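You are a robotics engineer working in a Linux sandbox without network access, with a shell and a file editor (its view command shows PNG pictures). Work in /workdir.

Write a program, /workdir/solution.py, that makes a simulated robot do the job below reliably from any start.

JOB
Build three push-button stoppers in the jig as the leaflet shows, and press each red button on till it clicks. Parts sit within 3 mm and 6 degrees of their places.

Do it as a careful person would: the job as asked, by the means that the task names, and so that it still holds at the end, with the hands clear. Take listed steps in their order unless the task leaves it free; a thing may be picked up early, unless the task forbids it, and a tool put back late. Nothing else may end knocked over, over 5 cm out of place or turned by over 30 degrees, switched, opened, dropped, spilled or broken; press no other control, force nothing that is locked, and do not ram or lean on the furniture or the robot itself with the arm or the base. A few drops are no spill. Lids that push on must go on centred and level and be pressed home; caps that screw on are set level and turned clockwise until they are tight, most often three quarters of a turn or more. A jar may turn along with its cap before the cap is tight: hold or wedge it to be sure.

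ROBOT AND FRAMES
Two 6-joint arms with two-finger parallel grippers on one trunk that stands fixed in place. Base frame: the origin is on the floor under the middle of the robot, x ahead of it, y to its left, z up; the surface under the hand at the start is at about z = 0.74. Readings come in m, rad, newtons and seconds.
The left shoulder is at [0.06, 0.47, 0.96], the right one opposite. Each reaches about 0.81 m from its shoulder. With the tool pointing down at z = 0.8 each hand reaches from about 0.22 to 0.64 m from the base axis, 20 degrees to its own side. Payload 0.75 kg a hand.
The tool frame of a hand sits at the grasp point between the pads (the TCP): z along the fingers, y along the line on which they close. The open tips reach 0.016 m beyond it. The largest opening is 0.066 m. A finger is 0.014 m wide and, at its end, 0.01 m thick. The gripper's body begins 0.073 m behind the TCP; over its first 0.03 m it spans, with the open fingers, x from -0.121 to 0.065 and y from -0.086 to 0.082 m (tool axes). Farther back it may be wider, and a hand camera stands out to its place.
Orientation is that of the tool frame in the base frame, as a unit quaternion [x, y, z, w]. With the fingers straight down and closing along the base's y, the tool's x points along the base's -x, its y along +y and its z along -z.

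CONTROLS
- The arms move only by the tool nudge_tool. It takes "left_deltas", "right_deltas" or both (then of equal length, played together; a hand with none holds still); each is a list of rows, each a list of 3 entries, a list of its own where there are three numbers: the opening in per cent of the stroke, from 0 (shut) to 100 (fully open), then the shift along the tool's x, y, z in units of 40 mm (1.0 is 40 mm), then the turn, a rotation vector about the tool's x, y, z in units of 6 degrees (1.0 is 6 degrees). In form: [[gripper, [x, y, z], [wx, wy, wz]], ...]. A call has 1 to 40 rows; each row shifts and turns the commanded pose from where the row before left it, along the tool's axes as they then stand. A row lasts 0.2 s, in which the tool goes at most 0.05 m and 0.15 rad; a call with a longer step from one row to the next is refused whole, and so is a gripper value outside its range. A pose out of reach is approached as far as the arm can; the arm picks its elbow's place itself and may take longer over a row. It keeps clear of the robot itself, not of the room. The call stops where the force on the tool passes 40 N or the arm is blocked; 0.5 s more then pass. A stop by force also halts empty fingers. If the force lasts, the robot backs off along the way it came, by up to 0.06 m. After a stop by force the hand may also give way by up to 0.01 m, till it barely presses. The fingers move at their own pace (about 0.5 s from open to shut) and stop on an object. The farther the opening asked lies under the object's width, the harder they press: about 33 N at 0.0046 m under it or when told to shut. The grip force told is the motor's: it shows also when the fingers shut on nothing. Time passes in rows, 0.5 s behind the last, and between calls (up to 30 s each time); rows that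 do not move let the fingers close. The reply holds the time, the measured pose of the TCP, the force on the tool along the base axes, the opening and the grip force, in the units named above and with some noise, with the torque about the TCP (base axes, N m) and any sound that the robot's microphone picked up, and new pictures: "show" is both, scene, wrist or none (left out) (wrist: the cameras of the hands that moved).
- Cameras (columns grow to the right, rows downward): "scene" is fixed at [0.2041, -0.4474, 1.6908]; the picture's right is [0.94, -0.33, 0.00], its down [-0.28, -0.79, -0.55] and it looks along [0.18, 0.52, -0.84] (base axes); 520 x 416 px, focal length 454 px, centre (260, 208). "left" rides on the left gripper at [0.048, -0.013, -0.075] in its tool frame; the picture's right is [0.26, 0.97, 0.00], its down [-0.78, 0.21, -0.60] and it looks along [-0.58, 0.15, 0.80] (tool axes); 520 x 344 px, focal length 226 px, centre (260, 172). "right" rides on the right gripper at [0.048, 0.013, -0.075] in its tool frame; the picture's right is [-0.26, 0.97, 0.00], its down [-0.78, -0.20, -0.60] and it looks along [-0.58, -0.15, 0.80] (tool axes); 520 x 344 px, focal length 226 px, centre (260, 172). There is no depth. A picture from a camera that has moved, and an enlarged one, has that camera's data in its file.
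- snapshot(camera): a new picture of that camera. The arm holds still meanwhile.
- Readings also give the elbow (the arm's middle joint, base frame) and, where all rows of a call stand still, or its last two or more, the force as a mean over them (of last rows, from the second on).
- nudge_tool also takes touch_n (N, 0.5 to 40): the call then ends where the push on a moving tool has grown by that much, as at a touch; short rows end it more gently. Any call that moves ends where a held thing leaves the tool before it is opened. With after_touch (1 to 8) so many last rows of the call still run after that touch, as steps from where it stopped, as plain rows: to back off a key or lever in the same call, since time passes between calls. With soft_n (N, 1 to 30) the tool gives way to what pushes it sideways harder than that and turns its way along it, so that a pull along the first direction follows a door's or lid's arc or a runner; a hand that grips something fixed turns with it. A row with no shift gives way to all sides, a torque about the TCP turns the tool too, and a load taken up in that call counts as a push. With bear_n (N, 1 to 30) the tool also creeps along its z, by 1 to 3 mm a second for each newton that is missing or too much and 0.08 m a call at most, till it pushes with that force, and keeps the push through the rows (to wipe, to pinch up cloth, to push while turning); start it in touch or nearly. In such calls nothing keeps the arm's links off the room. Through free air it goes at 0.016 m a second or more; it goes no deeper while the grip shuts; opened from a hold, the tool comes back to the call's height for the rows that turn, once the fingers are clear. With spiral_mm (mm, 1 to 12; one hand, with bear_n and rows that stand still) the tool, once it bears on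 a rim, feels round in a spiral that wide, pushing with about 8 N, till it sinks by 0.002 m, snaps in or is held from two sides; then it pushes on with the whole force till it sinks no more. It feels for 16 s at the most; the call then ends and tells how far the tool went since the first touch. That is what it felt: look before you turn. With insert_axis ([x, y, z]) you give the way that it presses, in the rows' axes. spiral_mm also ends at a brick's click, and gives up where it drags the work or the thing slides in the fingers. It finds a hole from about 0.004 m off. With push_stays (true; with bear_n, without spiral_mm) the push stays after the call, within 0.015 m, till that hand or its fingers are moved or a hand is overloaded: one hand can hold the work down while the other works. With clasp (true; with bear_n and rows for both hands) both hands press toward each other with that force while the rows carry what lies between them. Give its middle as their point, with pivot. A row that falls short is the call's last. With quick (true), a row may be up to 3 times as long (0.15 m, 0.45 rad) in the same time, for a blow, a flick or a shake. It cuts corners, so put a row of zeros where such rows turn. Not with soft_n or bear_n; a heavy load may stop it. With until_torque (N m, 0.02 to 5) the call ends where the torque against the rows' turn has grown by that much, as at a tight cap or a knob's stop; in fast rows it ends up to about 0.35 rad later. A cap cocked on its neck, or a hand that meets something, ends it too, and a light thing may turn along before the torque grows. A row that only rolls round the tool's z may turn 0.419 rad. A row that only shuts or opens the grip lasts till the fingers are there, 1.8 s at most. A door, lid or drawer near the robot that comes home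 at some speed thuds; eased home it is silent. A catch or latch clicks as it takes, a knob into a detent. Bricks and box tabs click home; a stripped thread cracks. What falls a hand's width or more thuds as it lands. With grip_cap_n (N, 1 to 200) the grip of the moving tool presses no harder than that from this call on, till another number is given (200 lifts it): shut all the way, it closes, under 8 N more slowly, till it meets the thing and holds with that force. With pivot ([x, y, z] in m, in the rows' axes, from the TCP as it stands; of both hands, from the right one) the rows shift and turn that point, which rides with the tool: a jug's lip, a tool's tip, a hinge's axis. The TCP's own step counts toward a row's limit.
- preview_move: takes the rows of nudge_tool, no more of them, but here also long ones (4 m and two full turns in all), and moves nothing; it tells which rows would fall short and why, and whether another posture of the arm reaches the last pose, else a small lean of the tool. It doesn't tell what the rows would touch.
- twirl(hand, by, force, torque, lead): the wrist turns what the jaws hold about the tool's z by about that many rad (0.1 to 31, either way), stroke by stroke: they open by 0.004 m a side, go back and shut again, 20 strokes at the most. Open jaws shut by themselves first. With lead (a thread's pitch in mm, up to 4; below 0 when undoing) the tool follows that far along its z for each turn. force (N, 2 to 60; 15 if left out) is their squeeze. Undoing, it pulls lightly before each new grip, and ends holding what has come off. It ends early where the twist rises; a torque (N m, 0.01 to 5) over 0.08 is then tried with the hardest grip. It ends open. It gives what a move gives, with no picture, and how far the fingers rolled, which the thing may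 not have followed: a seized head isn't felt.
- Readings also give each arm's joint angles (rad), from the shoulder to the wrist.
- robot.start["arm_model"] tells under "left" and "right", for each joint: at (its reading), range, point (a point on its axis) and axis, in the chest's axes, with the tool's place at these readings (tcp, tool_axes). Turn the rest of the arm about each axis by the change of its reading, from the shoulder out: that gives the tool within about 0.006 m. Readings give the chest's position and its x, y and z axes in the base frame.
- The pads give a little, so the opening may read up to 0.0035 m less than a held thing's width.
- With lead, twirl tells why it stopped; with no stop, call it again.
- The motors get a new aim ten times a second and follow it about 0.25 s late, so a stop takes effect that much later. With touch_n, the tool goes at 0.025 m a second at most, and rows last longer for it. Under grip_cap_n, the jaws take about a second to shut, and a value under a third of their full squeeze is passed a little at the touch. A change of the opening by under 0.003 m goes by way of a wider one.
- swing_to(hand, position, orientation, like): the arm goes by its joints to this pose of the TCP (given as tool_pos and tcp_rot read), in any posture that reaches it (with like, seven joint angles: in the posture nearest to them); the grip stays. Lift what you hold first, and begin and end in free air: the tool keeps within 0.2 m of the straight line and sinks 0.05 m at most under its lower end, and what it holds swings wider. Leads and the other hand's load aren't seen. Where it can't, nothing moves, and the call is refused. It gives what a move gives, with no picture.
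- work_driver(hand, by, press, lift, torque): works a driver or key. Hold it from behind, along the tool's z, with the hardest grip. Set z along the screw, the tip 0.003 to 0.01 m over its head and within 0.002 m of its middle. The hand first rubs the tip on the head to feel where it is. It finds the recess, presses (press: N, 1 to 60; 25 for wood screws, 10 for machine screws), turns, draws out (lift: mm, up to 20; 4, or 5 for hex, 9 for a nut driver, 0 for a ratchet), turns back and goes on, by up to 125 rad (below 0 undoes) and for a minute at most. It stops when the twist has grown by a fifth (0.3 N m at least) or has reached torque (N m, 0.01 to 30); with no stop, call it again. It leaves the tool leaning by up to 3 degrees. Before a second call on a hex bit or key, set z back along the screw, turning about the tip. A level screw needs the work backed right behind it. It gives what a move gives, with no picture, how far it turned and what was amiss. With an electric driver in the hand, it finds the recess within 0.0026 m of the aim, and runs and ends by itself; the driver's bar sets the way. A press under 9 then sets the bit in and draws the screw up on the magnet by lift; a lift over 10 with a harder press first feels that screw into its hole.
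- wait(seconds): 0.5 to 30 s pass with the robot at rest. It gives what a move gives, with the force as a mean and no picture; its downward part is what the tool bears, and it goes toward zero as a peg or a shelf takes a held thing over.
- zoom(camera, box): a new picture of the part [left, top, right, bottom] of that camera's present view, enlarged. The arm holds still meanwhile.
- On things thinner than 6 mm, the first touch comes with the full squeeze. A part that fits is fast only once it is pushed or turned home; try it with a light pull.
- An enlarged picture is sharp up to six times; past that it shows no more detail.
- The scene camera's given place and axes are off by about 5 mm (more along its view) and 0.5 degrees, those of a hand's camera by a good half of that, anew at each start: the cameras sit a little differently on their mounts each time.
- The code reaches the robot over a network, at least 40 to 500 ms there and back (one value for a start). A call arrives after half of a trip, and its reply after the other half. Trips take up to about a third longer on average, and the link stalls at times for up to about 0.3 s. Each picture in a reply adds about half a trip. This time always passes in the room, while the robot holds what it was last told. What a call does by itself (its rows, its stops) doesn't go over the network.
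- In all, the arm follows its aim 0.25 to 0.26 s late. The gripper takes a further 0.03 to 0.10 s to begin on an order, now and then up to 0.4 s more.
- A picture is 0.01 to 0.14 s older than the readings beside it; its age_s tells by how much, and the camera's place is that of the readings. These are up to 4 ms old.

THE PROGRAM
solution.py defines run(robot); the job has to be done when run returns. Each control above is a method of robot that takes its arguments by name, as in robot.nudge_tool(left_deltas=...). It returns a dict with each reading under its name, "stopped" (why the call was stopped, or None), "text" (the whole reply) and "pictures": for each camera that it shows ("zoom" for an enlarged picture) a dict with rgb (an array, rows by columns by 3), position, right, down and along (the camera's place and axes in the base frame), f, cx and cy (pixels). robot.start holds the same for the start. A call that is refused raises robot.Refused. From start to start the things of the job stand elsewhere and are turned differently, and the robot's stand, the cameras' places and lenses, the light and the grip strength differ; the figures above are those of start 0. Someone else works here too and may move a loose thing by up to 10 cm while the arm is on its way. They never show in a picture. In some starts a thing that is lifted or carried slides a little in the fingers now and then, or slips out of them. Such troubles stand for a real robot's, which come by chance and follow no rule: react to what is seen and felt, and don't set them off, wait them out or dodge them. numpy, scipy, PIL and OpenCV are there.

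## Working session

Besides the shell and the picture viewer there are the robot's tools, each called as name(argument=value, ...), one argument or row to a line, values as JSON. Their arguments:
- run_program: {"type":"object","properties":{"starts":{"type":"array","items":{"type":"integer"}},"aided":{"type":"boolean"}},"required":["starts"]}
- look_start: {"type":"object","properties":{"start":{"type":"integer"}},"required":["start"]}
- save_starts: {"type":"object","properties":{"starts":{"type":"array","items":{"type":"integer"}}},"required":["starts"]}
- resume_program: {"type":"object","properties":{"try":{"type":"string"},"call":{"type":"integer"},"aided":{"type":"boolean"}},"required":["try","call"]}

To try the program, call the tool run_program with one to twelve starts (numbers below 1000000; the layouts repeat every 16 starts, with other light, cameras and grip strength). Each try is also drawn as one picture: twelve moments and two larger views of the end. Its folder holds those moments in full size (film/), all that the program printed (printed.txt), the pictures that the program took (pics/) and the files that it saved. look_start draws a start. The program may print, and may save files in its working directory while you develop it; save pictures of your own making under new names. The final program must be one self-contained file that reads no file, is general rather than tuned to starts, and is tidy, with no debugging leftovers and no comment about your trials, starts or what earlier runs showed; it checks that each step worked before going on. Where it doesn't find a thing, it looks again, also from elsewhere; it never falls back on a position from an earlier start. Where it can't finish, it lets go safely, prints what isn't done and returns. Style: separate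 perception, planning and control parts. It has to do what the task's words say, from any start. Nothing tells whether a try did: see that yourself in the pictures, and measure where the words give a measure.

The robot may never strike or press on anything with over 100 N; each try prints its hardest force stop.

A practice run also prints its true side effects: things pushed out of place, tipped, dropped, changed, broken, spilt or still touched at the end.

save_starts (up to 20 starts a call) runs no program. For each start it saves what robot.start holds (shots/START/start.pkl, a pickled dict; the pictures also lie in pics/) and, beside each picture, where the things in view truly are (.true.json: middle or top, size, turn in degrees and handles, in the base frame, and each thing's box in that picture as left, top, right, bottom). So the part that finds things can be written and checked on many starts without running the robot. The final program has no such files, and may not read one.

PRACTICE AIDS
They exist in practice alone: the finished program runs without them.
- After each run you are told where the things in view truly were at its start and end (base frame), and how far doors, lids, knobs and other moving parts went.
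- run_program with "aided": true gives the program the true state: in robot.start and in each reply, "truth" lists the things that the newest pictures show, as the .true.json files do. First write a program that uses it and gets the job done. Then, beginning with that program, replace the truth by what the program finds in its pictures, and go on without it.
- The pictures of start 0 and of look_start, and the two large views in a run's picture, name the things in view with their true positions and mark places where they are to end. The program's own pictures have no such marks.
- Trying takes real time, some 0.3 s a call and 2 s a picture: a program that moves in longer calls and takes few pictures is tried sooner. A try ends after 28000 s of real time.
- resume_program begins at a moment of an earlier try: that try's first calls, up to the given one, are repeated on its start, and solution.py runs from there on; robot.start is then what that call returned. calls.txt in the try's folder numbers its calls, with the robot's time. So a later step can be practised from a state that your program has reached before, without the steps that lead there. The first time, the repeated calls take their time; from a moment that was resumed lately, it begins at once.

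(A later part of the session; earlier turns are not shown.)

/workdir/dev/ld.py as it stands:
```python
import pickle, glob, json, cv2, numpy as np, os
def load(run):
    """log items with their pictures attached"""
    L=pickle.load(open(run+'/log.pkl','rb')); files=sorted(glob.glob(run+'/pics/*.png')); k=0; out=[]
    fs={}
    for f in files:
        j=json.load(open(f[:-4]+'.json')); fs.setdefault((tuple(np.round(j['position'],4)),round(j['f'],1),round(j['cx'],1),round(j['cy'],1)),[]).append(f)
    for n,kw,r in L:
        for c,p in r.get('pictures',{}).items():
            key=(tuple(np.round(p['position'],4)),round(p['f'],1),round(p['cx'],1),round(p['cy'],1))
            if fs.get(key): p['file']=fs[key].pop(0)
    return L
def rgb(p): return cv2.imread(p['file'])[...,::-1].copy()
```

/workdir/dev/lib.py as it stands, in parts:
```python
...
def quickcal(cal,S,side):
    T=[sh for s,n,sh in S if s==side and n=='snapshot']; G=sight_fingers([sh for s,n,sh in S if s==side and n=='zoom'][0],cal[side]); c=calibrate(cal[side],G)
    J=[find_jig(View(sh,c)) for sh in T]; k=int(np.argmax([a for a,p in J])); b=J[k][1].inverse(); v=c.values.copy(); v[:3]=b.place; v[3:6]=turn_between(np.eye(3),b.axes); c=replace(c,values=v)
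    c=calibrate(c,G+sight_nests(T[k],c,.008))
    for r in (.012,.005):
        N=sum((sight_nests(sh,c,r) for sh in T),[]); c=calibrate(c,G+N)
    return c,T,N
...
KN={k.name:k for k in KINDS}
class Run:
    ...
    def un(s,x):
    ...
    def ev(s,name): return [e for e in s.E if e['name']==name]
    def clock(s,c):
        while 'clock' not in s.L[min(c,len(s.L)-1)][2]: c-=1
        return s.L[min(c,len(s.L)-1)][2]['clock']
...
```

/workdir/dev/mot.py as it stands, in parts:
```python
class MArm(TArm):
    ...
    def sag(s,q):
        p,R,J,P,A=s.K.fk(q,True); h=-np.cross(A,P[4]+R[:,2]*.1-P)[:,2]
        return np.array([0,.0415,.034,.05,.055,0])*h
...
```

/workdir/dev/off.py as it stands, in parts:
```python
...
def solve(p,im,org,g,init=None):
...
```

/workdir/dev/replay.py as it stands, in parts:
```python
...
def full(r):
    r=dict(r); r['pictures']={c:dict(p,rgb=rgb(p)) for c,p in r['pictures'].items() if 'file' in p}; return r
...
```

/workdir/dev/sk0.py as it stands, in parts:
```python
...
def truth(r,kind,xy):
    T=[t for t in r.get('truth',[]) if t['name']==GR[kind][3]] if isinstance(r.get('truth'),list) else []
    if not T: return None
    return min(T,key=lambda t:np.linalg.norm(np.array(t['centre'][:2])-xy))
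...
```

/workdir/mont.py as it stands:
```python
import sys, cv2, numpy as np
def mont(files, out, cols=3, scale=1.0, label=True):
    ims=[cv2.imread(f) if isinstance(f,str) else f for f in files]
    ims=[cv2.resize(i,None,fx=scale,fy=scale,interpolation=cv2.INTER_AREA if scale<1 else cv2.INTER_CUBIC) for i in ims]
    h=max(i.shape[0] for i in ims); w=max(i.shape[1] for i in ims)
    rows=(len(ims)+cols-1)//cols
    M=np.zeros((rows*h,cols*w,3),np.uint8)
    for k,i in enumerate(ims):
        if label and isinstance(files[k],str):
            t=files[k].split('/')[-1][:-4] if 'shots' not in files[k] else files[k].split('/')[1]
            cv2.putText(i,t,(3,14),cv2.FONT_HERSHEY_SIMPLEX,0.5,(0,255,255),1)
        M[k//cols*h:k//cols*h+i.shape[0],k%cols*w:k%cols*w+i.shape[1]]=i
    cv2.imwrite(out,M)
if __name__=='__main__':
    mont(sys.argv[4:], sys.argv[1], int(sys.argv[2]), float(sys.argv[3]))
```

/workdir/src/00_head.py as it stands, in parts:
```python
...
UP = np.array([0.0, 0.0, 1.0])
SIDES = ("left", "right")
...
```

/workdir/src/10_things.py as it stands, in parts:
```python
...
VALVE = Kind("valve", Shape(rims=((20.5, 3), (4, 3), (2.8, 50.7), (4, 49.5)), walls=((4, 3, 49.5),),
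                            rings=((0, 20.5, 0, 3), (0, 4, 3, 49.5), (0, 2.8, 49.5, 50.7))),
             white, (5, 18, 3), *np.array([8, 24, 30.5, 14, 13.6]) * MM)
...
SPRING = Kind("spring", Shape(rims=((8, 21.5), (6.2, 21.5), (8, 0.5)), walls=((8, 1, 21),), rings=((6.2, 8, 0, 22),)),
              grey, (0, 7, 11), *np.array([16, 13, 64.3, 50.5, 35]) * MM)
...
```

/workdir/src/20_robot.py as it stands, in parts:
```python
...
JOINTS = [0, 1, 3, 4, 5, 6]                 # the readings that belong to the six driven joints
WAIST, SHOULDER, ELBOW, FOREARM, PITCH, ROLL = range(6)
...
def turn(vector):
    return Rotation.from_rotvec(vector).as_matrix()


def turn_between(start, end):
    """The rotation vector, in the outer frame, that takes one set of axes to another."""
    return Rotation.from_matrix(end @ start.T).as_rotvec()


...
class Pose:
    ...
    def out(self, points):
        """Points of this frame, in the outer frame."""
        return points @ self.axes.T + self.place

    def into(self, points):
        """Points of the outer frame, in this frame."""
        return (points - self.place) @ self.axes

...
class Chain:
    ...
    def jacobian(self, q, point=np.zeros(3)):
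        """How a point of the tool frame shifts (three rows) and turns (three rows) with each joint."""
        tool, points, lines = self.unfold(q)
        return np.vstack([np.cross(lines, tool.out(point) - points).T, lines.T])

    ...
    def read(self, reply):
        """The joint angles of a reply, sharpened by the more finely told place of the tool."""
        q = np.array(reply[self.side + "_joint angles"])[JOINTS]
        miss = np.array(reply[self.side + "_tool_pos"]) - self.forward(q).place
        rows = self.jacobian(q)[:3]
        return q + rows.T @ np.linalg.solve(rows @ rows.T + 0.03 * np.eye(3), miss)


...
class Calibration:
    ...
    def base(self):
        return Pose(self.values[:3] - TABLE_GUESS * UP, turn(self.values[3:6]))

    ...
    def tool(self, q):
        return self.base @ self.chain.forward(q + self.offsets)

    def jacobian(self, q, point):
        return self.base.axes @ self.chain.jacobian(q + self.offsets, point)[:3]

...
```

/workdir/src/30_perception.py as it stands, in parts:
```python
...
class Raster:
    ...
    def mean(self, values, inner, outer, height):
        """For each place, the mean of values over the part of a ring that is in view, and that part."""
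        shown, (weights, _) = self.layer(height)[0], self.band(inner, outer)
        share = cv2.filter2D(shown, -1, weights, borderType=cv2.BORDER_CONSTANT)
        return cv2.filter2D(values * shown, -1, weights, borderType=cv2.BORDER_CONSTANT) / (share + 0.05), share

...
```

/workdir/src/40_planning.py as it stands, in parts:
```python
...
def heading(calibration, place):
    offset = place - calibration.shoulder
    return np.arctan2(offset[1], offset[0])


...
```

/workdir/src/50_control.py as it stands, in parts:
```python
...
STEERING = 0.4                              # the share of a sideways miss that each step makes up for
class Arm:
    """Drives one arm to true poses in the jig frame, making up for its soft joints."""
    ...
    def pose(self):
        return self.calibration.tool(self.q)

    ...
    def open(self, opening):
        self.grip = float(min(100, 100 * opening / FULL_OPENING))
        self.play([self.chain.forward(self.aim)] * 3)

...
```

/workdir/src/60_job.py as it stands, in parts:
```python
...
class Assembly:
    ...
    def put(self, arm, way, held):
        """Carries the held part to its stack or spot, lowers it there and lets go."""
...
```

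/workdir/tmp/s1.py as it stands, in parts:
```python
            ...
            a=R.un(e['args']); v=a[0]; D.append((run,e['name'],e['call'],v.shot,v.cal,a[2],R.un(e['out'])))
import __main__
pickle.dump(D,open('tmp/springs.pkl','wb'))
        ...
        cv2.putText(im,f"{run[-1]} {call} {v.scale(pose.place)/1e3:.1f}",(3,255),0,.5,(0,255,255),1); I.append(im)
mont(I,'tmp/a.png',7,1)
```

```bash
cd /workdir && cat > tmp/h1.py <<'E'
exec(open('dev/lib.py').read())
np.set_printoptions(precision=1)
A={}
for run in sys.argv[1:]:
    R=Run(run)
    for c in R.ev('carry_out'):
        H=[e for e in R.ev('in_hand') if c['call']<=e['call']<=c['end']]
        for i,e in enumerate(H):
            k=KN[e['args'][1][1]]; x=R.un(e['args'][2]); o=R.un(e['out']); d=x.into(o.pose.place)*1e3; sw=np.degrees(turn_between(x.axes,o.pose.axes))[1]
            A.setdefault((k.name,min(i,1)),[]).append([*d,sw,o.support])
            if k is not SPRING and (np.linalg.norm(d)>(2.5 if i==0 else 1.3) or o.support<.55): print(run[-6:],k.name,e['call'],i,d,round(sw,1),round(o.support,2),round(o.seen,2))
for k,v in A.items(): v=np.array(v); print(k,len(v),'median',np.median(v,0),'mad',1.5*np.median(abs(v-np.median(v,0)),0),'support',np.percentile(v[:,4],[0,10,50]).round(2).tolist())
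E
python3 tmp/h1.py runs/025_*; grep -l "left the tool" runs/025_*/calls.txt; python3 - <<'E'
import pickle,glob,collections
for run in sorted(glob.glob('/workdir/runs/025_*')):
    L=pickle.load(open(run+'/log.pkl','rb')); print(run[-6:],collections.Counter((r.get('heard'),r.get('stopped')) for n,k,r in L))
E
```

```text
start3 valve 122 1 [ 0.9  0.1 -1.4] -0.7 0.84 0.35
start3 valve 160 1 [ 1.   0.2 -1.3] -0.2 0.87 0.42
start3 seal 310 5 [0.8 0.1 0. ] -2.0 0.53 0.64
start4 valve 92 1 [ 0.6  0.1 -1.2] -0.6 0.86 0.39
start5 valve 138 1 [ 0.8  0.5 -2.3] -1.6 0.78 0.43
start5 body 312 1 [ 0.9  0.  -8.9] -2.1 0.88 0.83
start7 valve 169 1 [ 0.3  0.1 -1.8] -1.3 0.72 0.62
('valve', 0) 24 median [ 0.1  0.   0.3 -0.3  0.9] mad [0.6 0.2 0.2 0.3 0.1] support [0.83, 0.84, 0.9]
('valve', 1) 24 median [ 0.5  0.  -0.3 -0.2  0.8] mad [0.3 0.1 0.4 0.5 0.1] support [0.67, 0.71, 0.78]
('seal', 0) 31 median [ 0.1  0.1 -0.1 -0.2  0.9] mad [0.4 0.1 0.2 0.2 0. ] support [0.88, 0.89, 0.93]
('seal', 1) 49 median [ 0.1  0.  -0.1 -0.2  0.9] mad [0.1 0.  0.1 0.4 0. ] support [0.53, 0.79, 0.92]
('body', 0) 21 median [ 0.1 -0.   0.3 -0.4  0.9] mad [0.8 0.2 0.2 0.3 0.1] support [0.76, 0.83, 0.86]
('body', 1) 21 median [ 0.1 -0.  -0.1 -0.1  0.9] mad [0.2 0.1 0.1 0.2 0.1] support [0.73, 0.74, 0.87]
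('spring', 0) 23 median [ 0.5  0.1 -0.1 -0.7  0.9] mad [1.7 0.3 2.  0.6 0.1] support [0.62, 0.72, 0.88]
('spring', 1) 26 median [ 0.2 -0.   0.1 -0.2  1. ] mad [1.2 0.3 1.5 1.  0. ] support [0.5, 0.83, 0.97]
('button', 0) 21 median [ 0.1 -0.1  0.2 -0.   1. ] mad [0.5 0.1 0.4 0.2 0.1] support [0.85, 0.88, 0.96]
('button', 1) 23 median [-0.3  0.   0.2  0.6  0.9] mad [0.2 0.  0.2 0.3 0. ] support [0.84, 0.91, 0.94]
start0 Counter({(None, None): 667, ('snap', None): 3})
start1 Counter({(None, None): 600})
start2 Counter({(None, None): 707, ('snap', None): 3})
start3 Counter({(None, None): 679, ('snap', None): 3})
start4 Counter({(None, None): 765, ('snap', None): 3})
start5 Counter({(None, None): 809, ('snap', None): 2})
start6 Counter({(None, None): 717, ('snap', None): 3})
start7 Counter({(None, None): 666, ('snap', None): 3})
```

```bash
cd /workdir && cat > tmp/e2.py <<'E'
exec(open('dev/lib.py').read())
np.set_printoptions(precision=1,linewidth=250)
def tracks(R,e):
    """per peck: the list of point positions (mm, about the nest)"""
    w=R.un(e['args'][2]); out=[]
    for x in R.E:
        if e['call']<=x['call']<e['end']:
            if x['name']=='move' and x['kw'].get('rows')==5: out.append([])
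            if x['name']=='steer':
                a=x['args'][0]; c=replace(R.cal[a[1]],values=a[4]); q=c.chain.read(R.L[x['end']-1][2]); o=w.stack.nest if w.stack else w.spot*[1,1,0]
                out[-1].append(np.r_[c.tool(q).out(x['args'][1])-o,(x['args'][2]-o)[:2]]*1e3)
    return w,[np.array(t) for t in out if t]
if __name__=='__main__' and len(sys.argv)>2:
  for run in sys.argv[2:]:
    R=Run(run)
    for e in R.ev('put'):
        w,T=tracks(R,e)
        if w.part.kind.name==sys.argv[1] and w.stack and len(T)>1:
            tv=min([p for p,_ in R.truth(e['call']+2,VALVE)+R.truth(e['call']+3,VALVE)+R.truth(e['call']+4,VALVE)]+[np.ones(3)],key=lambda p:np.linalg.norm(p-w.stack.nest))
            print(run[-6:],e['call'],w.side,'r %.2f'%np.linalg.norm((w.spot-R.un(R.ev('calibrate')[-1]['out']).shoulder)[:2]),'aim',(w.spot-w.stack.nest)[:2]*1e3,'true valve',(tv-w.stack.nest)*1e3)
            for t in T:
                i=np.argmax(t[:,2]<max(t[-1,2],w.part.kind.entry*1e3)+1); print('   goal',t[0,3:],'at entry',t[i,:3],'end',t[-1,:3],len(t))
E
python3 tmp/e2.py seal runs/025_*
```

```text
start1 223 left r 0.52 aim [-0.1 -0. ] true valve [ 0.  0. 14.]
   goal [-0.1 -0. ] at entry [-1.1  1.1 64.5] end [ 0.5 -1.1 63.6] 4
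   goal [-0.1 -0. ] at entry [-0.3  0.5 72.4] end [ 0.1 -0.2 71.6] 2
   goal [ 1.9 -0. ] at entry [ 0.9 -1.1 64.9] end [ 2.   0.1 27.3] 14
start1 272 left r 0.46 aim [-0.1  0.8] true valve [ 0.  1. 14.]
   goal [-0.1  0.8] at entry [-1.1  0.2 64.7] end [ 0.1 -0.  64.8] 7
   goal [-0.1  0.8] at entry [ 0.3 -0.1 64. ] end [ 0.2 -0.3 50.8] 7
   goal [1.9 0.8] at entry [ 0.8 -0.5 65.1] end [ 2.   0.4 53.6] 6
   goal [-2.1  0.8] at entry [ 0.5 -0.2 77. ] end [ 0.5 -0.2 77. ] 1
   goal [-0.1  2.8] at entry [-1.3  2.1 71.3] end [-0.3  0.8 73.1] 3
start2 266 left r 0.55 aim [-0.  -0.1] true valve [ 0. -1. 14.]
   goal [-0.  -0.1] at entry [-0.8  2.  65.3] end [ 1.5 -2.  65.1] 5
   goal [-0.  -0.1] at entry [ 1.2 -0.9 70.2] end [ 1.  -1.3 69.6] 4
   goal [ 2.  -0.1] at entry [ 3.1 -2.7 65.6] end [ 3.5 -3.3 65.3] 6
   goal [-2.  -0.1] at entry [-1.4 -0.9 65.2] end [-1.4 -0.1 27.7] 14
start3 221 left r 0.68 aim [-0.   0.2] true valve [-1.  1. 14.]
   goal [-0.   0.2] at entry [-1.6  3.1 65.7] end [ 3.2 -2.5 65.7] 5
   goal [-0.   0.2] at entry [ 0.1  0.  63.2] end [-1.4  0.6 26.9] 13
start3 263 left r 0.54 aim [ 0.5 -0.4] true valve [ 0.  0. 14.]
   goal [ 0.5 -0.4] at entry [-0.1  0.4 67. ] end [ 1.1 -1.9 66.1] 5
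   goal [ 0.5 -0.4] at entry [ 0.6 -0.7 64.4] end [ 0.7 -1.  48.5] 10
   goal [ 2.5 -0.4] at entry [ 1.7 -1.4 63.2] end [ 3.4 -1.2 43.5] 9
   goal [-1.5 -0.4] at entry [-0.7 -0.7 65.1] end [-0.6 -1.2 52.5] 9
   goal [0.5 1.6] at entry [-0.1  2.1 63.4] end [-0.   2.2 25.3] 15
start6 336 left r 0.59 aim [ 0.4 -0.1] true valve [ 0.  0. 14.]
   goal [ 0.4 -0.1] at entry [ 2.2 -2.3 65.3] end [ 2.5 -2.5 65.1] 6
   goal [ 0.4 -0.1] at entry [ 0.9 -1.2 64.5] end [ 0.4  0.3 25.9] 16
start7 204 left r 0.52 aim [-0.2 -0.2] true valve [ 0.  0. 14.]
   goal [-0.2 -0.2] at entry [-0.3 -0.6 62. ] end [ 1.1 -1.8 55.9] 10
   goal [-0.2 -0.2] at entry [-0.5 -0.1 62. ] end [-0.2  0.4 24.1] 16
```

```bash
cd /workdir && cat > tmp/e5.py <<'E'
import sys; A=sys.argv[1:]; sys.argv=sys.argv[:1]
exec(open('tmp/e2.py').read())
for a in A:
    run,call=a.split(':'); R=Run('runs/'+run); e=[e for e in R.ev('put') if e['call']==int(call)][0]; w,T=tracks(R,e); sh=R.un([x for x in R.ev('calibrate') if x['out'][1]==w.side][-1]['out']).shoulder
    h=np.arctan2(*(w.spot-sh)[1::-1]); M=turn(-h*UP)[:2,:2]; print(a,'tilt',round(np.degrees(np.arcsin(-w.put.axes[2,0]))),'yaw rel',round(np.degrees(np.arctan2(-w.put.axes[1,0],-w.put.axes[0,0])-h)))
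    for t in T: d=(t[:,:2]-t[:,3:])@M.T; print(' rad',d[:,0],'\n tan',d[:,1],'\n z  ',t[:,2])
    for x in R.ev('in_hand'):
        if e['call']<=x['call']<e['end']:
            c=x['call']-1; o=R.un(x['out']); print(' pic',c,o.pose.place*1e3,[(k.name,(p-w.stack.nest)*1e3,t) for k in (VALVE,w.part.kind) for p,t in R.truth(c,k) if np.linalg.norm((p-w.stack.nest)[:2])<.02])
E
python3 tmp/e5.py 025_start1:223 025_start1:272 025_start3:263 025_start3:221 025_start2:266
```

```text
025_start1:223 tilt 10 yaw rel 0
 rad [-1.4 -0.8 -1.1  1.2] 
 tan [-0.3 -0.2 -0.2 -0. ] 
 z   [64.5 63.5 63.5 63.6]
 rad [-0.5  0.2] 
 tan [0.1 0.1] 
 z   [72.4 71.6]
 rad [ 1.3  0.4  1.5  1.2  0.8  0.3 -1.  -0.6  0.4  0.   0.8  0.9  0.7 -0. ] 
 tan [-1.9 -1.4 -1.  -1.  -0.1  0.4 -0.4  0.4  0.6  0.6  0.8  1.2  0.9  0.2] 
 z   [71.3 64.9 64.6 62.4 62.1 58.6 51.6 50.4 46.6 42.8 37.9 33.2 29.6 27.3]
 pic 225 [ 4.6  0.2 20.2] [('valve', array([ 0.,  0., 14.]), 0), ('seal', array([ 1., -2., 84.]), 0)]
 pic 231 [ 4.5  0.1 20.3] [('valve', array([ 0., -1., 14.]), 0), ('seal', array([ 1., -2., 63.]), 0)]
 pic 236 [ 4.5  0.2 20.2] [('valve', array([ 0., -1., 14.]), 0), ('seal', array([ 1., -1., 71.]), 0)]
025_start1:272 tilt 28 yaw rel 0
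 rad [ 1.1  0.5 -1.  -0.6  0.1 -0.5  0.8] 
 tan [-1.  -1.1 -1.3 -0.9 -1.2 -1.2 -0.2] 
 z   [71.6 68.5 66.  67.1 64.7 62.4 64.8]
 rad [ 1.9 -0.1  1.  -2.2 -1.8 -0.7  1.1] 
 tan [ 1.5  1.2 -0.1 -0.2 -0.2 -0.3 -0.2] 
 z   [72.7 66.2 64.  55.3 55.7 52.2 50.8]
 rad [ 0.7  1.4  1.7 -2.5 -1.6  0.4] 
 tan [-1.5 -1.8 -1.7 -0.5 -0.2 -0.1] 
 z   [65.1 64.9 64.2 53.8 54.  53.6]
 rad [2.2] 
 tan [1.8] 
 z   [77.]
 rad [ 0.1 -0.6  1.7] 
 tan [-1.3 -1.2 -1.1] 
 z   [71.3 70.4 73.1]
 pic 274 [ 6.7  0.1 20. ] [('valve', array([ 0.,  1., 14.]), 0), ('seal', array([-1.,  1., 67.]), 1)]
 pic 283 [ 6.7  0.2 20.1] [('valve', array([ 0.,  1., 14.]), 0), ('seal', array([ 1., -1., 64.]), 0)]
 pic 293 [ 6.7  0.1 20. ] [('valve', array([ 0., -1., 14.]), 0), ('seal', array([ 1., -1., 50.]), 0)]
 pic 302 [ 6.8  0.2 20. ] [('valve', array([ 2.,  0., 14.]), 2), ('seal', array([ 3.,  0., 53.]), 0)]
 pic 306 [ 6.8  0.2 20.1] [('valve', array([ 1.,  0., 14.]), 0), ('seal', array([ 1., -1., 74.]), 1)]
 pic 312 [ 6.7  0.2 20.1] [('valve', array([ 1.,  0., 14.]), 0), ('seal', array([ 0.,  0., 71.]), 0)]
025_start3:263 tilt 5 yaw rel 0
 rad [ 1.1 -1.  -1.2  0.1  1.6] 
 tan [-0.2 -0.1 -0.1 -0.2 -0.2] 
 z   [73.9 67.  65.9 66.  66.1]
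 rad [-0.   1.9  0.   0.3 -0.6 -1.5  0.2  1.3 -0.1  0.6] 
 tan [-0.1 -0.3 -0.3 -0.1 -0.2 -0.3 -0.2 -0.2 -0.2 -0.1] 
 z   [74.6 74.2 67.5 64.4 61.3 58.3 57.9 56.2 48.7 48.5]
 rad [ 1.4  1.8  0.4 -1.   0.4  0.6 -0.1  0.2  1.2] 
 tan [-1.2 -1.3 -1.1 -1.1 -0.5 -0.4  0.3  0.3  0.4] 
 z   [72.5 68.5 63.2 57.1 57.2 53.1 48.2 44.6 43.5]
 rad [ 0.5 -0.7 -0.4  0.7  1.3  1.4 -1.4 -0.7  1.2] 
 tan [ 0.8  0.5  0.5  0.5  0.   0.3  0.1 -0.1  0.4] 
 z   [73.1 67.6 65.6 65.1 64.3 62.6 54.1 53.6 52.5]
 rad [-0.2 -0.1 -0.1 -0.7 -0.   0.1  0.1  0.4  1.6  2.7 -2.7 -2.9 -1.  -0.8 -0.8] 
 tan [-1.4 -0.4 -0.4 -0.2 -0.3 -0.4 -0.3 -0.2 -0.2 -0.2 -0.  -0.1 -0.3 -0.2 -0.1] 
 z   [72.4 70.6 68.5 63.4 62.8 60.5 59.1 55.2 53.7 52.  35.8 33.1 29.2 26.6 25.3]
 pic 265 [ 1.8  0.1 21.3] [('valve', array([ 0.,  0., 14.]), 0), ('seal', array([ 0., -1., 84.]), 1)]
 pic 272 [ 1.8  0.1 21.3] [('valve', array([ 0.,  0., 14.]), 0), ('seal', array([ 0., -1., 63.]), 1)]
 pic 285 [ 1.8  0.1 21.3] [('valve', array([ 0.,  0., 14.]), 0), ('seal', array([ 0., -1., 47.]), 1)]
 pic 297 [ 1.9  0.1 21.2] [('valve', array([ 2.,  0., 14.]), 3), ('seal', array([ 3., -1., 42.]), 0)]
 pic 309 [ 1.1  0.2 21.2] [('valve', array([-1., -1., 14.]), 1), ('seal', array([-1., -1., 49.]), 10)]
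025_start3:221 tilt 0 yaw rel 0
 rad [-4.2 -3.2  0.3  1.5  4.2] 
 tan [0.9 0.9 0.7 0.8 0.5] 
 z   [68.2 65.7 66.  65.9 65.7]
 rad [ 0.9  0.7 -0.3  0.1  0.2  0.1  0.  -0.  -0.4 -0.1 -0.  -0.8 -1.2] 
 tan [ 0.1  0.1 -0.  -0.  -0.1  0.  -0.2 -0.2 -0.5 -0.4 -0.5 -0.5 -0.7] 
 z   [74.8 72.3 68.1 65.9 63.2 59.6 54.8 50.7 45.2 40.4 35.4 30.7 26.9]
 pic 223 [-0.5  0.2 19.9] [('valve', array([-1.,  1., 14.]), 0), ('seal', array([ 1., -1., 85.]), 1)]
 pic 230 [-0.2  0.1 19.5] [('valve', array([ 1., -1., 13.]), 1), ('seal', array([ 2., -2., 64.]), 0)]
025_start2:266 tilt 0 yaw rel 0
 rad [-1.7 -2.2 -0.5  0.3  2.5] 
 tan [0.2 0.4 0.5 0.4 0.3] 
 z   [68.6 65.3 65.5 65.5 65.1]
 rad [-0.2  0.4  1.3  1.6] 
 tan [0.2 0.2 0.7 0.3] 
 z   [72.  71.  70.2 69.6]
 rad [0.7 1.8 3.7 2.8 3.4 3.5] 
 tan [-0.8 -0.8 -0.5 -0.4 -0.4 -0.4] 
 z   [71.9 70.4 69.6 65.6 65.4 65.3]
 rad [ 0.6  2.2  2.3  1.   1.6  0.7 -0.3 -0.2 -0.4  0.1  0.1  0.3  0.3  0.3] 
 tan [ 0.1  0.2  0.   0.1 -0.2  0.6  0.5  0.1 -0.5 -0.6 -0.6 -0.7  0.5  0.5] 
 z   [73.3 72.3 69.1 65.2 64.4 61.3 58.6 52.6 49.1 44.8 38.7 34.4 28.9 27.7]
 pic 268 [-0.9  0.2 19.6] [('valve', array([ 0., -1., 14.]), 0), ('seal', array([ 0.,  0., 84.]), 1)]
 pic 275 [-1.4  0.2 19.2] [('valve', array([ 2., -3., 13.]), 6), ('seal', array([ 1., -2., 63.]), 6)]
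 pic 282 [-0.8  0.1 18.4] [('valve', array([ 0.,  1., 14.]), 0), ('seal', array([ 0., -1., 69.]), 1)]
 pic 291 [-0.4  0.2 18.9] [('valve', array([ 0.,  0., 14.]), 0), ('seal', array([ 3., -3., 64.]), 0)]
```

```bash
cd /workdir && cat dev/mot.py | head -40; cat > tmp/e6.py <<'E'
exec(open('dev/lib.py').read())
np.set_printoptions(precision=1,linewidth=250)
for a in sys.argv[1:]:
    run,c0,c1=a.split(':'); R=Run('runs/'+run); print(a); o=[]
    for x in R.ev('steer'):
        if int(c0)<=x['call']<int(c1):
            a=x['args'][0]; A=Arm.__new__(Arm); A.chain=R.cal[a[1]].chain; o.append(np.r_[x['call'],a[2]*1e3,(a[3]+A.sag(a[2]))*1e3,R.clock(x['call']-1)])
    o=np.array(o); print('call',o[:,0].astype(int),'dt',np.diff(o[:,-1]))
    for j,n in enumerate('wa sh el fo pi'.split()): print(n,'q  ',o[:,1+j]-o[0,1+j],'\n   lag',o[:,7+j]-o[:,1+j])
E
python3 tmp/e6.py 025_start1:276:302 025_start3:273:296 025_start0:190:206
```

```text
class MArm(TArm):
    """joint-level command tracking"""
    def __init__(s,rb,side):
        super().__init__(rb,side); s.qc=s.qm(); s.hist=[]; s.load=0
    def sag(s,q):
        p,R,J,P,A=s.K.fk(q,True); h=-np.cross(A,P[4]+R[:,2]*.1-P)[:,2]
        return np.array([0,.0415,.034,.05,.055,0])*h
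    def fric(s,q): return np.array([.004,.002+.58*abs(s.sag(q)[1]),.010,.002,.002,.004])
    def sync(s,p,R):
        q=s.qfor(np.array(p,float),R); s.qc=q-s.sag(q); return swing(s.rb,s,*s.K.fk(s.qc))
    def send(s,qc,n=None,hold=0,ease=True,**kw):
        p1,R1=s.K.fk(qc); p0,R0=s.p,s.R; rv=Rot.from_matrix(R0.T@R1).as_rotvec()
        n=n or int(np.clip(np.ceil(max(np.linalg.norm(p1-p0)/.025,np.linalg.norm(rv)/.08)+1),1,38))
        t=np.arange(1,n+1)/n
        if ease: t=(1-np.cos(np.pi*t))/2
        rows=[]
        for u in t: rows+=s.rows(p0+u*(p1-p0),R0@Rot.from_rotvec(u*rv).as_matrix(),n=1)
        q0=s.qm(); qc0=s.qc; s.qc=np.array(qc)
        r=s.rb.nudge_tool(**{s.side+'_deltas':rows+[[s.g,[0,0,0],[0,0,0]]]*hold},**kw)
        s.hist.append((qc0,q0,s.qc,s.qm(),np.r_[s.get('force'),s.get('torque')],n,hold))
        if r['stopped']: print('STOPPED',r['stopped'])
        return r
    def move(s,p,R,**kw):
        q=s.qfor(np.array(p,float),R); d=q-s.qm()
        return s.send(q-s.sag(q)+s.fric(q)*np.clip(d/.01,-1,1),**kw)
    def grip(s,g,hold=2,**kw):
        s.g=g; return s.rb.nudge_tool(**{s.side+'_deltas':[[s.g,[0,0,0],[0,0,0]]]*hold},**kw)
    def err(s,p,R,pt=(0,0,0)):
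        p1,R1=s.true(); return p+R@pt-p1-R1@pt, Rot.from_matrix(R@R1.T).as_rotvec()
    def point(s,pt):
        p,R=s.true(); return p+R@pt
    def press(s):
        """how far the shoulder's command lies beyond free sliding, as height at the tool"""
        q=s.qm(); J=s.K.fk(q,True)[2]; return (s.qc-q+s.sag(q)-s.fric(q))[1]*-J[2,1]
    def steer(s,pt,xy,dz,n=1,first=False):
        q=s.qm(); p,R,J,_,_=s.K.fk(q+s.x[:6],True); J=(J[:3]+np.cross(J[3:].T,R@pt).T)[:,[0,1,4]]
        fb=np.linalg.solve(J,np.r_[xy-s.point(pt)[:2],0]); ff=np.linalg.solve(J,[0,0,dz]); sg=s.sag(q); f=s.fric(q); qc=s.qc.copy()
        if first:
            qc[1]=q[1]-sg[1]-np.sign(dz)*(f[1]-.004); qc[2]=q[2]-sg[2]
        qc[0]=q[0]+fb[0]+np.clip(3*fb[0],-.003,.003)
025_start1:276:302
call [276 277 278 279 280 281 282 286 287 288 289 290 291 292 296 297 298 299 300 301] dt [1.  1.1 1.1 1.  1.1 1.  4.7 1.1 1.3 1.  1.1 1.1 1.1 4.9 1.  1.1 1.1 1.1 1. ]
wa q   [ 0.  -0.   0.1  0.2 -0.4 -0.5 -0.4 -2.6 -1.9 -1.1  0.3  0.5  0.5  0.7 -1.1 -2.5 -2.7 -2.8 -5.1 -5.5] 
   lag [-1.1 -1.6 -2.4 -3.2 -3.5 -4.  -4.9  2.5  3.1  3.3  2.7  2.4  2.2  1.9 -4.3 -4.4 -5.2 -6.3 -5.1 -5. ]
sh q   [  0.   -7.  -16.2 -34.3 -36.  -34.7 -35.5 -32.4 -28.3 -28.6 -26.2 -25.5 -25.9 -16.6  -4.9  -1.7  -8.6 -17.1 -21.7 -22.1] 
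   lag [-37.5 -30.8 -28.3 -12.9  -5.4  -2.8  -1.3  29.1  10.8   1.5   1.   -3.1  10.8  14.   17.2   0.1   2.7   3.9   0.7  16.2]
el q   [  0.   25.5  54.6  99.   99.6 106.3 115.1  60.9  68.   87.8  91.9 115.1 115.2 109.5  16.7  37.6  53.9  74.8 114.  115.4] 
   lag [ 50.2  35.3  29.5   0.3  -1.7  -6.2  -6.3 -28.8   2.6  11.9  13.9   7.4  -3.   -5.7 -15.5   1.5   3.5   7.4  -6.5 -21.4]
fo q   [ 0.   2.   2.   3.   2.9  4.9  4.9 -4.1 -4.  -5.3 -3.9 -3.9 -3.9 -3.8  2.7  4.9  6.8  6.8  9.   8.9] 
   lag [-0.9 -2.5 -1.8 -2.1 -1.4 -2.9 -2.2  1.9  1.3  2.3  0.7  0.9  1.   1.1 -0.9 -1.8 -2.9 -1.8 -3.  -2.7]
pi q   [   0.   -26.7  -47.3  -73.4  -74.8  -86.8  -92.7  -49.6  -58.8  -69.8  -82.1  -92.2  -93.8 -101.2  -26.5  -45.8  -61.4  -78.9  -97.5 -103.1] 
   lag [-33.9 -17.5 -13.4   0.1  -2.8   3.1  -0.3  18.8   3.8  -4.8  -0.5  -3.8  -5.5  -2.3  11.1   6.5   7.9   8.1   9.1  13.1]
025_start3:273:296
call [275 276 277 278 279 280 281 282 283 284 288 289 290 291 292 293 294 295] dt [1.3 1.4 1.4 1.3 1.3 1.4 1.3 1.3 1.3 5.9 1.3 1.3 1.4 1.5 1.3 1.4 1.5]
wa q   [ 0.   0.   0.3  0.3 -0.   0.1  0.3  0.2  0.2  0.3 -0.5 -1.  -0.9 -1.1 -1.2 -2.  -2.3 -3.3] 
   lag [-0.7 -0.7 -1.1 -1.3 -1.1 -1.3 -1.6 -1.7 -1.8 -2.  -3.9 -4.3 -5.3 -6.  -6.7 -6.6 -6.6 -5.9]
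sh q   [ 0.  -0.2  0.6  1.7  3.2  2.9  3.1  3.6  3.9  5.9 10.5 13.2 17.5 18.2 19.4 19.4 20.4 21.8] 
   lag [-5.3 -2.7 -2.5 -9.  -9.1 -8.1 -5.5  2.1  4.9  3.  16.2 11.4  3.  -2.9 -4.   2.3  3.3  3.8]
el q   [  0.    0.    0.5  20.   27.7  38.4  48.2  48.7  54.6  75.6 -18.9 -18.9 -14.    1.9  19.6  19.9  31.8  45.4] 
   lag [  6.2  11.5  19.   20.1  19.6  17.4   7.    7.4  12.3   7.9 -13.7   0.4  13.7  17.9   9.   13.   14.   13.2]
fo q   [ 0.   0.   0.1  0.1  0.   0.1  0.1  0.1  0.1  0.1 -0.1  0.3  0.4  0.3  0.3  0.   0.2 -0.1] 
   lag [1.4 1.5 1.5 1.7 1.9 2.  2.  2.2 2.4 2.7 1.7 1.5 1.7 2.1 2.4 2.9 2.9 3.5]
pi q   [  0.   -1.8 -11.8 -25.8 -36.9 -45.1 -52.4 -61.1 -73.4 -93.8   3.5  -1.3 -11.7 -23.7 -38.7 -45.4 -60.9 -75. ] 
   lag [ -4.9 -10.8  -9.7 -10.9  -8.4  -9.6  -4.5  -4.7  -6.1  -2.4   4.8  -2.2  -5.8  -8.6  -2.6  -6.4  -5.6  -6.3]
025_start0:190:206
call [192 193 194 195 196 197 198 199 200 201 202 203] dt [1.1 1.  1.1 1.  1.1 1.1 1.1 1.  1.  1.2 1.2]
wa q   [0.  0.2 0.8 0.2 0.6 0.6 0.4 0.8 0.4 1.1 0.8 0.8] 
   lag [2.4 2.8 2.6 3.3 3.4 3.5 3.9 3.7 4.1 3.5 3.8 3.8]
sh q   [ 0.   2.3  6.   7.  11.4 15.7 20.7 26.3 29.9 37.4 40.3 49.3] 
   lag [14.1 14.  14.  16.7 15.3 12.1 12.8 13.  14.9 14.1 17.9 18.5]
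el q   [ 0.   9.1  9.5 16.  16.6 18.2 24.7 30.  38.3 44.2 55.5 56.7] 
   lag [ 6.3  3.1  5.7  2.3  6.   8.8  8.2  8.6  6.7  4.8 -2.6 -5.5]
fo q   [0.  0.1 0.3 0.1 1.2 1.2 1.1 1.3 1.1 1.4 1.3 1.3] 
   lag [-0.9 -1.  -1.2 -1.  -2.1 -2.1 -2.1 -2.2 -2.  -2.2 -2.1 -2.1]
pi q   [   0.   -10.   -13.5  -24.   -29.6  -32.6  -45.2  -57.6  -69.6  -83.9  -96.1 -104.4] 
   lag [-0.5  1.4 -1.8  1.9  0.2 -2.3 -1.4 -0.5 -0.4  3.2  4.6  5.1]
```

```bash
cd /workdir && cat > tmp/j1.py <<'E'
exec(open('dev/lib.py').read())
D=[]
for run in sorted(glob.glob('runs/025_*')):
    R=Run(run)
    for p in R.E:
        if p['name'] not in('pick','put'): continue
        w=R.un(p['args'][2]); k=w.part.kind
        for x in R.ev('steer'):
            if p['call']<=x['call']<p['end']:
                a=x['args'][0]; c=replace(R.cal[a[1]],values=a[4]); A=Arm.__new__(Arm); A.chain=c.chain; q0,aim0=a[2],a[3]; pt,goal,drop=x['args'][1:]
                before=c.tool(q0).out(pt); shift=(STEERING*(goal-before)*[1,1,0]-drop*UP)@c.base.axes; aim=aim0+np.linalg.solve(c.chain.jacobian(aim0),np.r_[shift,0,0,0])
                q=c.chain.read(R.L[x['end']-1][2]); after=c.tool(q).out(pt)
                free=after[2]>(k.entry+.002 if p['name']=='put' and w.stack else goal[2]+.001)
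                if free: D.append((int(run[-1]),a[1],q0,aim0+A.sag(q0),q,aim+A.sag(q),A.sag(q)))
pickle.dump(D,open('tmp/joint.pkl','wb')); print(len(D))
I=[]
cols=[(255,0,0),(0,160,0),(0,0,255),(200,200,0),(200,0,200),(0,200,200),(0,0,0),(120,120,120)]
for side in SIDES:
  for j,n in enumerate('waist shoulder elbow fore pitch'.split()):
    im=np.full((380,380,3),255,np.uint8); S=5 if j in(1,2,4) else 15
    for t in range(-40,41,10 if S==5 else 5): cv2.line(im,(190+t*S,0),(190+t*S,380),(220,)*3 if t else (0,0,0)); cv2.line(im,(0,190+t*S),(380,190+t*S),(220,)*3 if t else (0,0,0))
    for r,s,q0,a0,q,a,_ in D:
        if s==side: cv2.circle(im,(int(190+(a-q0)[j]*1e3*S),int(190-(q-q0)[j]*1e3*S)),2,cols[r],-1)
    cv2.putText(im,f'{side} {n} grid {10 if S==5 else 5}',(5,15),0,.5,(0,0,0)); I.append(im)
mont(I,'tmp/a.png',5,1)
E
python3 tmp/j1.py
```

```text
826
```

View /workdir/tmp/a.png

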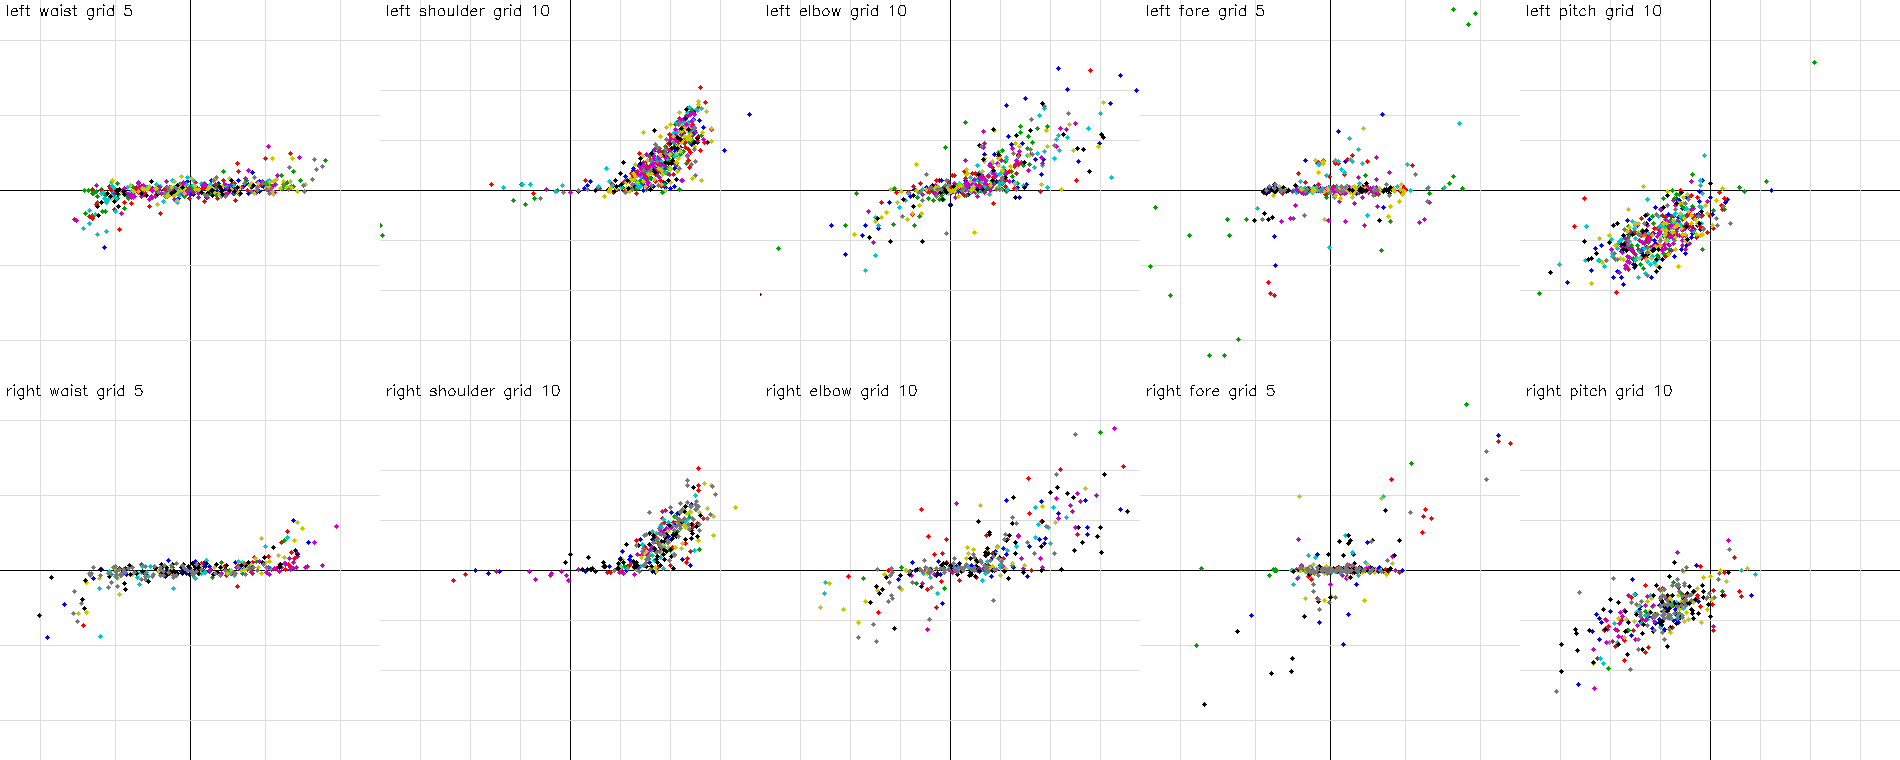

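```bash
cd /workdir && cat > tmp/j2.py <<'E'
exec(open('dev/lib.py').read())
np.set_printoptions(precision=1)
A={}
for run in sorted(glob.glob('runs/025_*')):
    R=Run(run)
    for i,(n,kw,r) in enumerate(R.L):
        if i<2 or 'left_tool_pos' not in r or 'left_tool_pos' not in R.L[i-1][2]: continue
        s=kw.get('hand') or ('left' if 'left_deltas' in kw else 'right'); o='left' if s=='right' else 'right'; p=R.L[i-1]
        d=lambda s:np.r_[(R.cal[s].chain.read(r)-R.cal[s].chain.read(p[2]))*1e3,(np.array(r[s+'_tool_pos'])-p[2][s+'_tool_pos'])*1e3]
        if n=='swing_to': A.setdefault('swing',[]).append(d(s))
        elif n=='nudge_tool' and not np.any([x[1] for x in kw[s+'_deltas']]) : A.setdefault('still %d'%len(kw[s+'_deltas']),[]).append(d(s))
        if o+'_deltas' in p[1]: A.setdefault('other arm after its move',[]).append(d(o))
for k,v in A.items(): v=np.array(v); print(k,len(v),'mean',v.mean(0),'median abs',np.median(abs(v),0),'90%',np.percentile(abs(v),90,0))
E
python3 tmp/j2.py
```

```text
swing 393 mean [-0.3  0.3 -1.1  0.2  0.8 -0.3  0.1  0.2  0.2] median abs [0.2 0.8 1.4 0.1 0.9 0.  0.2 0.3 0.2] 90% [1.2 4.2 7.  1.9 4.4 2.  0.8 1.  1.2]
other arm after its move 117 mean [-1.2 -0.5 -0.8 -0.3  0.5 -0.6  0.1 -0.1  0.3] median abs [1.1 0.6 2.5 0.4 0.4 0.  0.6 0.3 0.4] 90% [2.3 1.9 3.8 1.7 1.6 2.  0.9 0.8 1. ]
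still 7 122 mean [ 0.1  1.9 -0.1 -0.7 -1.6  0.5  0.1 -0.1 -0.9] median abs [0.6 1.7 3.  2.  3.  2.  0.6 0.7 0.5] 90% [2.1 4.2 9.4 5.9 8.2 9.  1.5 1.4 2.2]
still 3 251 mean [ 0.  -0.2 -0.9 -0.1 -0.   0.1  0.2 -0.   0.4] median abs [0.2 1.5 1.2 0.6 2.1 0.  0.4 0.4 1.1] 90% [0.6 5.9 5.6 4.1 8.3 4.  1.2 1.4 3.9]
```

```bash
cd /workdir && cat > tmp/j3.py <<'E'
exec(open('dev/lib.py').read())
np.set_printoptions(precision=1)
D=[]
for run in sys.argv[1:]:
    R=Run(run)
    for p in R.E:
        if p['name'] not in('pick','put'): continue
        w=R.un(p['args'][2]); k=w.part.kind; n=0
        for x in R.E:
            if not p['call']<=x['call']<p['end']: continue
            if x['name']=='move': n=0
            if x['name']=='steer':
                a=x['args'][0]; c=replace(R.cal[a[1]],values=a[4]); pt,goal,drop=x['args'][1:]; before=c.tool(a[2]).out(pt)
                q=c.chain.read(R.L[x['end']-1][2]); after=c.tool(q).out(pt); h=heading(c,goal)
                free=after[2]>(k.entry+.002 if p['name']=='put' and w.stack else goal[2]+.001)
                if n==0: D.append((q[ELBOW],0,*(turn(-h*UP)@(before-goal))[:2]*1e3,0))
                n+=1
                if free: D.append((q[ELBOW],n,*(turn(-h*UP)@(after-goal))[:2]*1e3,(before[2]-after[2]-drop)*1e3))
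D=np.array(D)
for lo,hi in ((0,.45),(.45,.6),(.6,.75),(.75,.9),(.9,1.1),(1.1,1.4),(1.4,3)):
    print(f'elbow {lo}-{hi}',end=' ')
    for n0,n1 in ((0,0),(1,2),(3,9)):
        d=D[(D[:,0]>=lo)&(D[:,0]<hi)&(D[:,1]>=n0)&(D[:,1]<=n1)]
        if len(d): print(f'| n{n0}: {len(d):3d} rad {d[:,2].mean():4.1f}+-{d[:,2].std():.1f} tan {d[:,3].std():.1f} dz {d[:,4].std():.1f}',end=' ')
    print()
E
python3 tmp/j3.py runs/025_*
```

```text
elbow 0-0.45 | n0:   4 rad  0.1+-2.1 tan 1.7 dz 0.0 | n1:   4 rad  1.4+-0.6 tan 1.4 dz 6.1 
elbow 0.45-0.6 | n0:  19 rad  0.2+-1.2 tan 0.9 dz 0.0 | n1:  30 rad  0.6+-1.2 tan 0.9 dz 2.2 | n3:  11 rad  0.7+-1.0 tan 0.9 dz 2.8 
elbow 0.6-0.75 | n0:  35 rad  0.3+-1.1 tan 1.2 dz 0.0 | n1:  66 rad  0.7+-1.3 tan 0.9 dz 2.2 | n3:  68 rad  0.7+-1.1 tan 0.6 dz 2.2 
elbow 0.75-0.9 | n0:  19 rad -0.1+-1.1 tan 1.1 dz 0.0 | n1:  37 rad  0.2+-1.8 tan 0.8 dz 1.7 | n3:  54 rad  0.7+-1.2 tan 0.6 dz 1.3 
elbow 0.9-1.1 | n0:  19 rad -0.6+-1.4 tan 1.1 dz 0.0 | n1:  29 rad -0.7+-2.2 tan 0.9 dz 1.6 | n3:  13 rad -0.1+-2.3 tan 0.6 dz 1.1 
elbow 1.1-1.4 | n0:  43 rad -0.3+-1.1 tan 0.8 dz 0.0 | n1:  83 rad -0.4+-1.4 tan 0.7 dz 1.1 | n3:  35 rad -0.3+-2.0 tan 0.4 dz 1.1 
elbow 1.4-3 | n0: 125 rad -0.8+-1.5 tan 0.9 dz 0.0 | n1: 237 rad -0.9+-2.3 tan 0.6 dz 1.1 | n3: 159 rad  0.3+-1.9 tan 0.4 dz 0.8 
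```

```bash
cd /workdir && cat > tmp/j4.py <<'E'
exec(open('dev/lib.py').read())
np.set_printoptions(precision=1,linewidth=250)
R=Run('runs/022_start0')
for p in R.ev('put')[1:5]:
    o=[]
    for x in R.ev('steer'):
        if p['call']<=x['call']<p['end']:
            a=x['args'][0]; c=replace(R.cal[a[1]],values=a[4]); A=Arm.__new__(Arm); A.chain=c.chain; pt,goal=x['args'][1:3]; h=heading(c,goal); e=turn(-h*UP)@(c.tool(a[2]).out(pt)-goal*[1,1,0])
            raw=np.array(R.L[x['call']-1][2][a[1]+'_joint angles'])[JOINTS]
            o.append(np.r_[e,raw,a[3]+A.sag(a[2])]*1e3)
    o=np.array(o)[:13]; print('q0',o[0,3:9].round(),'J rad',(turn(-h*UP)@c.jacobian(a[2],pt))[0,[1,2,4]].round(2).tolist()); print(' rad',o[:,0],'\n z  ',o[:,2])
    for j,n in ((1,'sh'),(2,'el'),(4,'pi')): print(' ',n,'q',(o[:,3+j]-o[0,3+j]).round().astype(int),'cmd',(o[:,9+j]-o[0,3+j]).round().astype(int))
E
python3 tmp/j4.py
```

```text
q0 [ 848.  867. 1019.    9. 1154.   -3.] J rad [-0.21, -0.34, -0.24]
 rad [-1.2 -1.5  1.   2.2 -1.2 -3.8 -0.8  0.6  1.3  2.5  1.2 -2.8 -0.7] 
 z   [38.2 35.9 36.  35.3 31.7 26.4 26.8 27.  26.  26.1 25.5 20.7 20.8]
  sh q [ 0  4  4  6 11 20 20 20 21 21 21 30 30] cmd [18 16 20 24 27 30 33 34 36 38 39 43 47]
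  el q [0 0 0 0 4 2 2 2 2 2 4 4 4] cmd [ 2 -1 -1 -1 -1 -1 -1 -1 -1 -1 -1 -1 -1]
  pi q [  0  -2 -13 -20 -13  -9 -20 -27 -30 -35 -32 -23 -32] cmd [  1  -5 -12 -12  -9 -15 -27 -31 -30 -28 -23 -22 -33]
q0 [ 890.  857. 1114.  227.  695. -447.] J rad [-0.2, -0.34, -0.21]
 rad [-0.1 -1.3 -0.1 -0.7  0.4  0.7 -0.3 -1.2 -0.6 -1.2  1.5  1.5  0.9] 
 z   [38.8 35.6 35.  32.5 32.2 31.1 26.9 23.5 23.5 19.4 19.4 17.4 16.4]
  sh q [ 0  5  7 10 12 14 21 26 26 35 37 40 42] cmd [18 16 20 24 28 31 35 37 41 45 49 52 55]
  el q [ 0  0  0  0  0  0  0  0  0  0 -2 -2 -2] cmd [ 4  0  0 -1 -1 -1 -1 -1 -1 -1 -1 -1 -1]
  pi q [  0   1  -7  -7 -13 -18 -18 -18 -21 -25 -39 -41 -39] cmd [  4   0  -7 -11 -16 -18 -18 -21 -29 -34 -41 -39 -38]
q0 [ 848.  955.  801.    7. 1370.    3.] J rad [-0.19, -0.29, -0.22]
 rad [-0.6 -3.2 -1.2 -1.9  1.8 -1.2 -1.6  3.  -0.1  0.   1.8 -0.6 -1.5] 
 z   [70.3 69.  65.9 62.9 61.6 59.6 56.1 55.  47.7 45.8 43.5 37.4 32.9]
  sh q [ 0  1  3 12 14 14 22 24 38 42 43 54 63] cmd [17 15 19 22 26 28 35 42 49 56 63 70 77]
  el q [0 0 5 0 2 7 4 2 2 2 4 4 4] cmd [-10  -1  -1  -1  -1  -1  -1  -1  -1  -1  -1  -1  -1]
  pi q [  0   9  -9  -3 -24 -17 -17 -38 -33 -37 -49 -47 -51] cmd [ 10   5  -6 -12 -21 -17 -26 -36 -32 -38 -43 -44 -51]
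q0 [ 738.  696. 1285.    5. 1143.   -5.] J rad [-0.19, -0.36, -0.22]
 rad [-0.3  0.7  1.1 -3.  -2.1 -0.6  0.8  1.2  2.2 -2.1 -2.1  4.   1.2] 
 z   [72.5 71.6 71.2 66.5 64.8 61.4 61.4 60.9 60.7 57.9 54.1 52.7 48.5]
  sh q [ 0  2  2 11 14 21 21 23 23 28 35 39 46] cmd [16 15 19 23 27 31 33 36 38 40 47 55 63]
  el q [0 0 1 1 1 1 1 1 1 1 1 0 1] cmd [ 4 -1 -1 -1 -1 -1 -1 -1 -1 -1 -1 -1 -1]
  pi q [  0  -7 -10   2  -5 -16 -22 -24 -29 -14 -19 -47 -42] cmd [  2  -1  -2  -1 -13 -22 -25 -25 -23 -18 -30 -42 -36]
```

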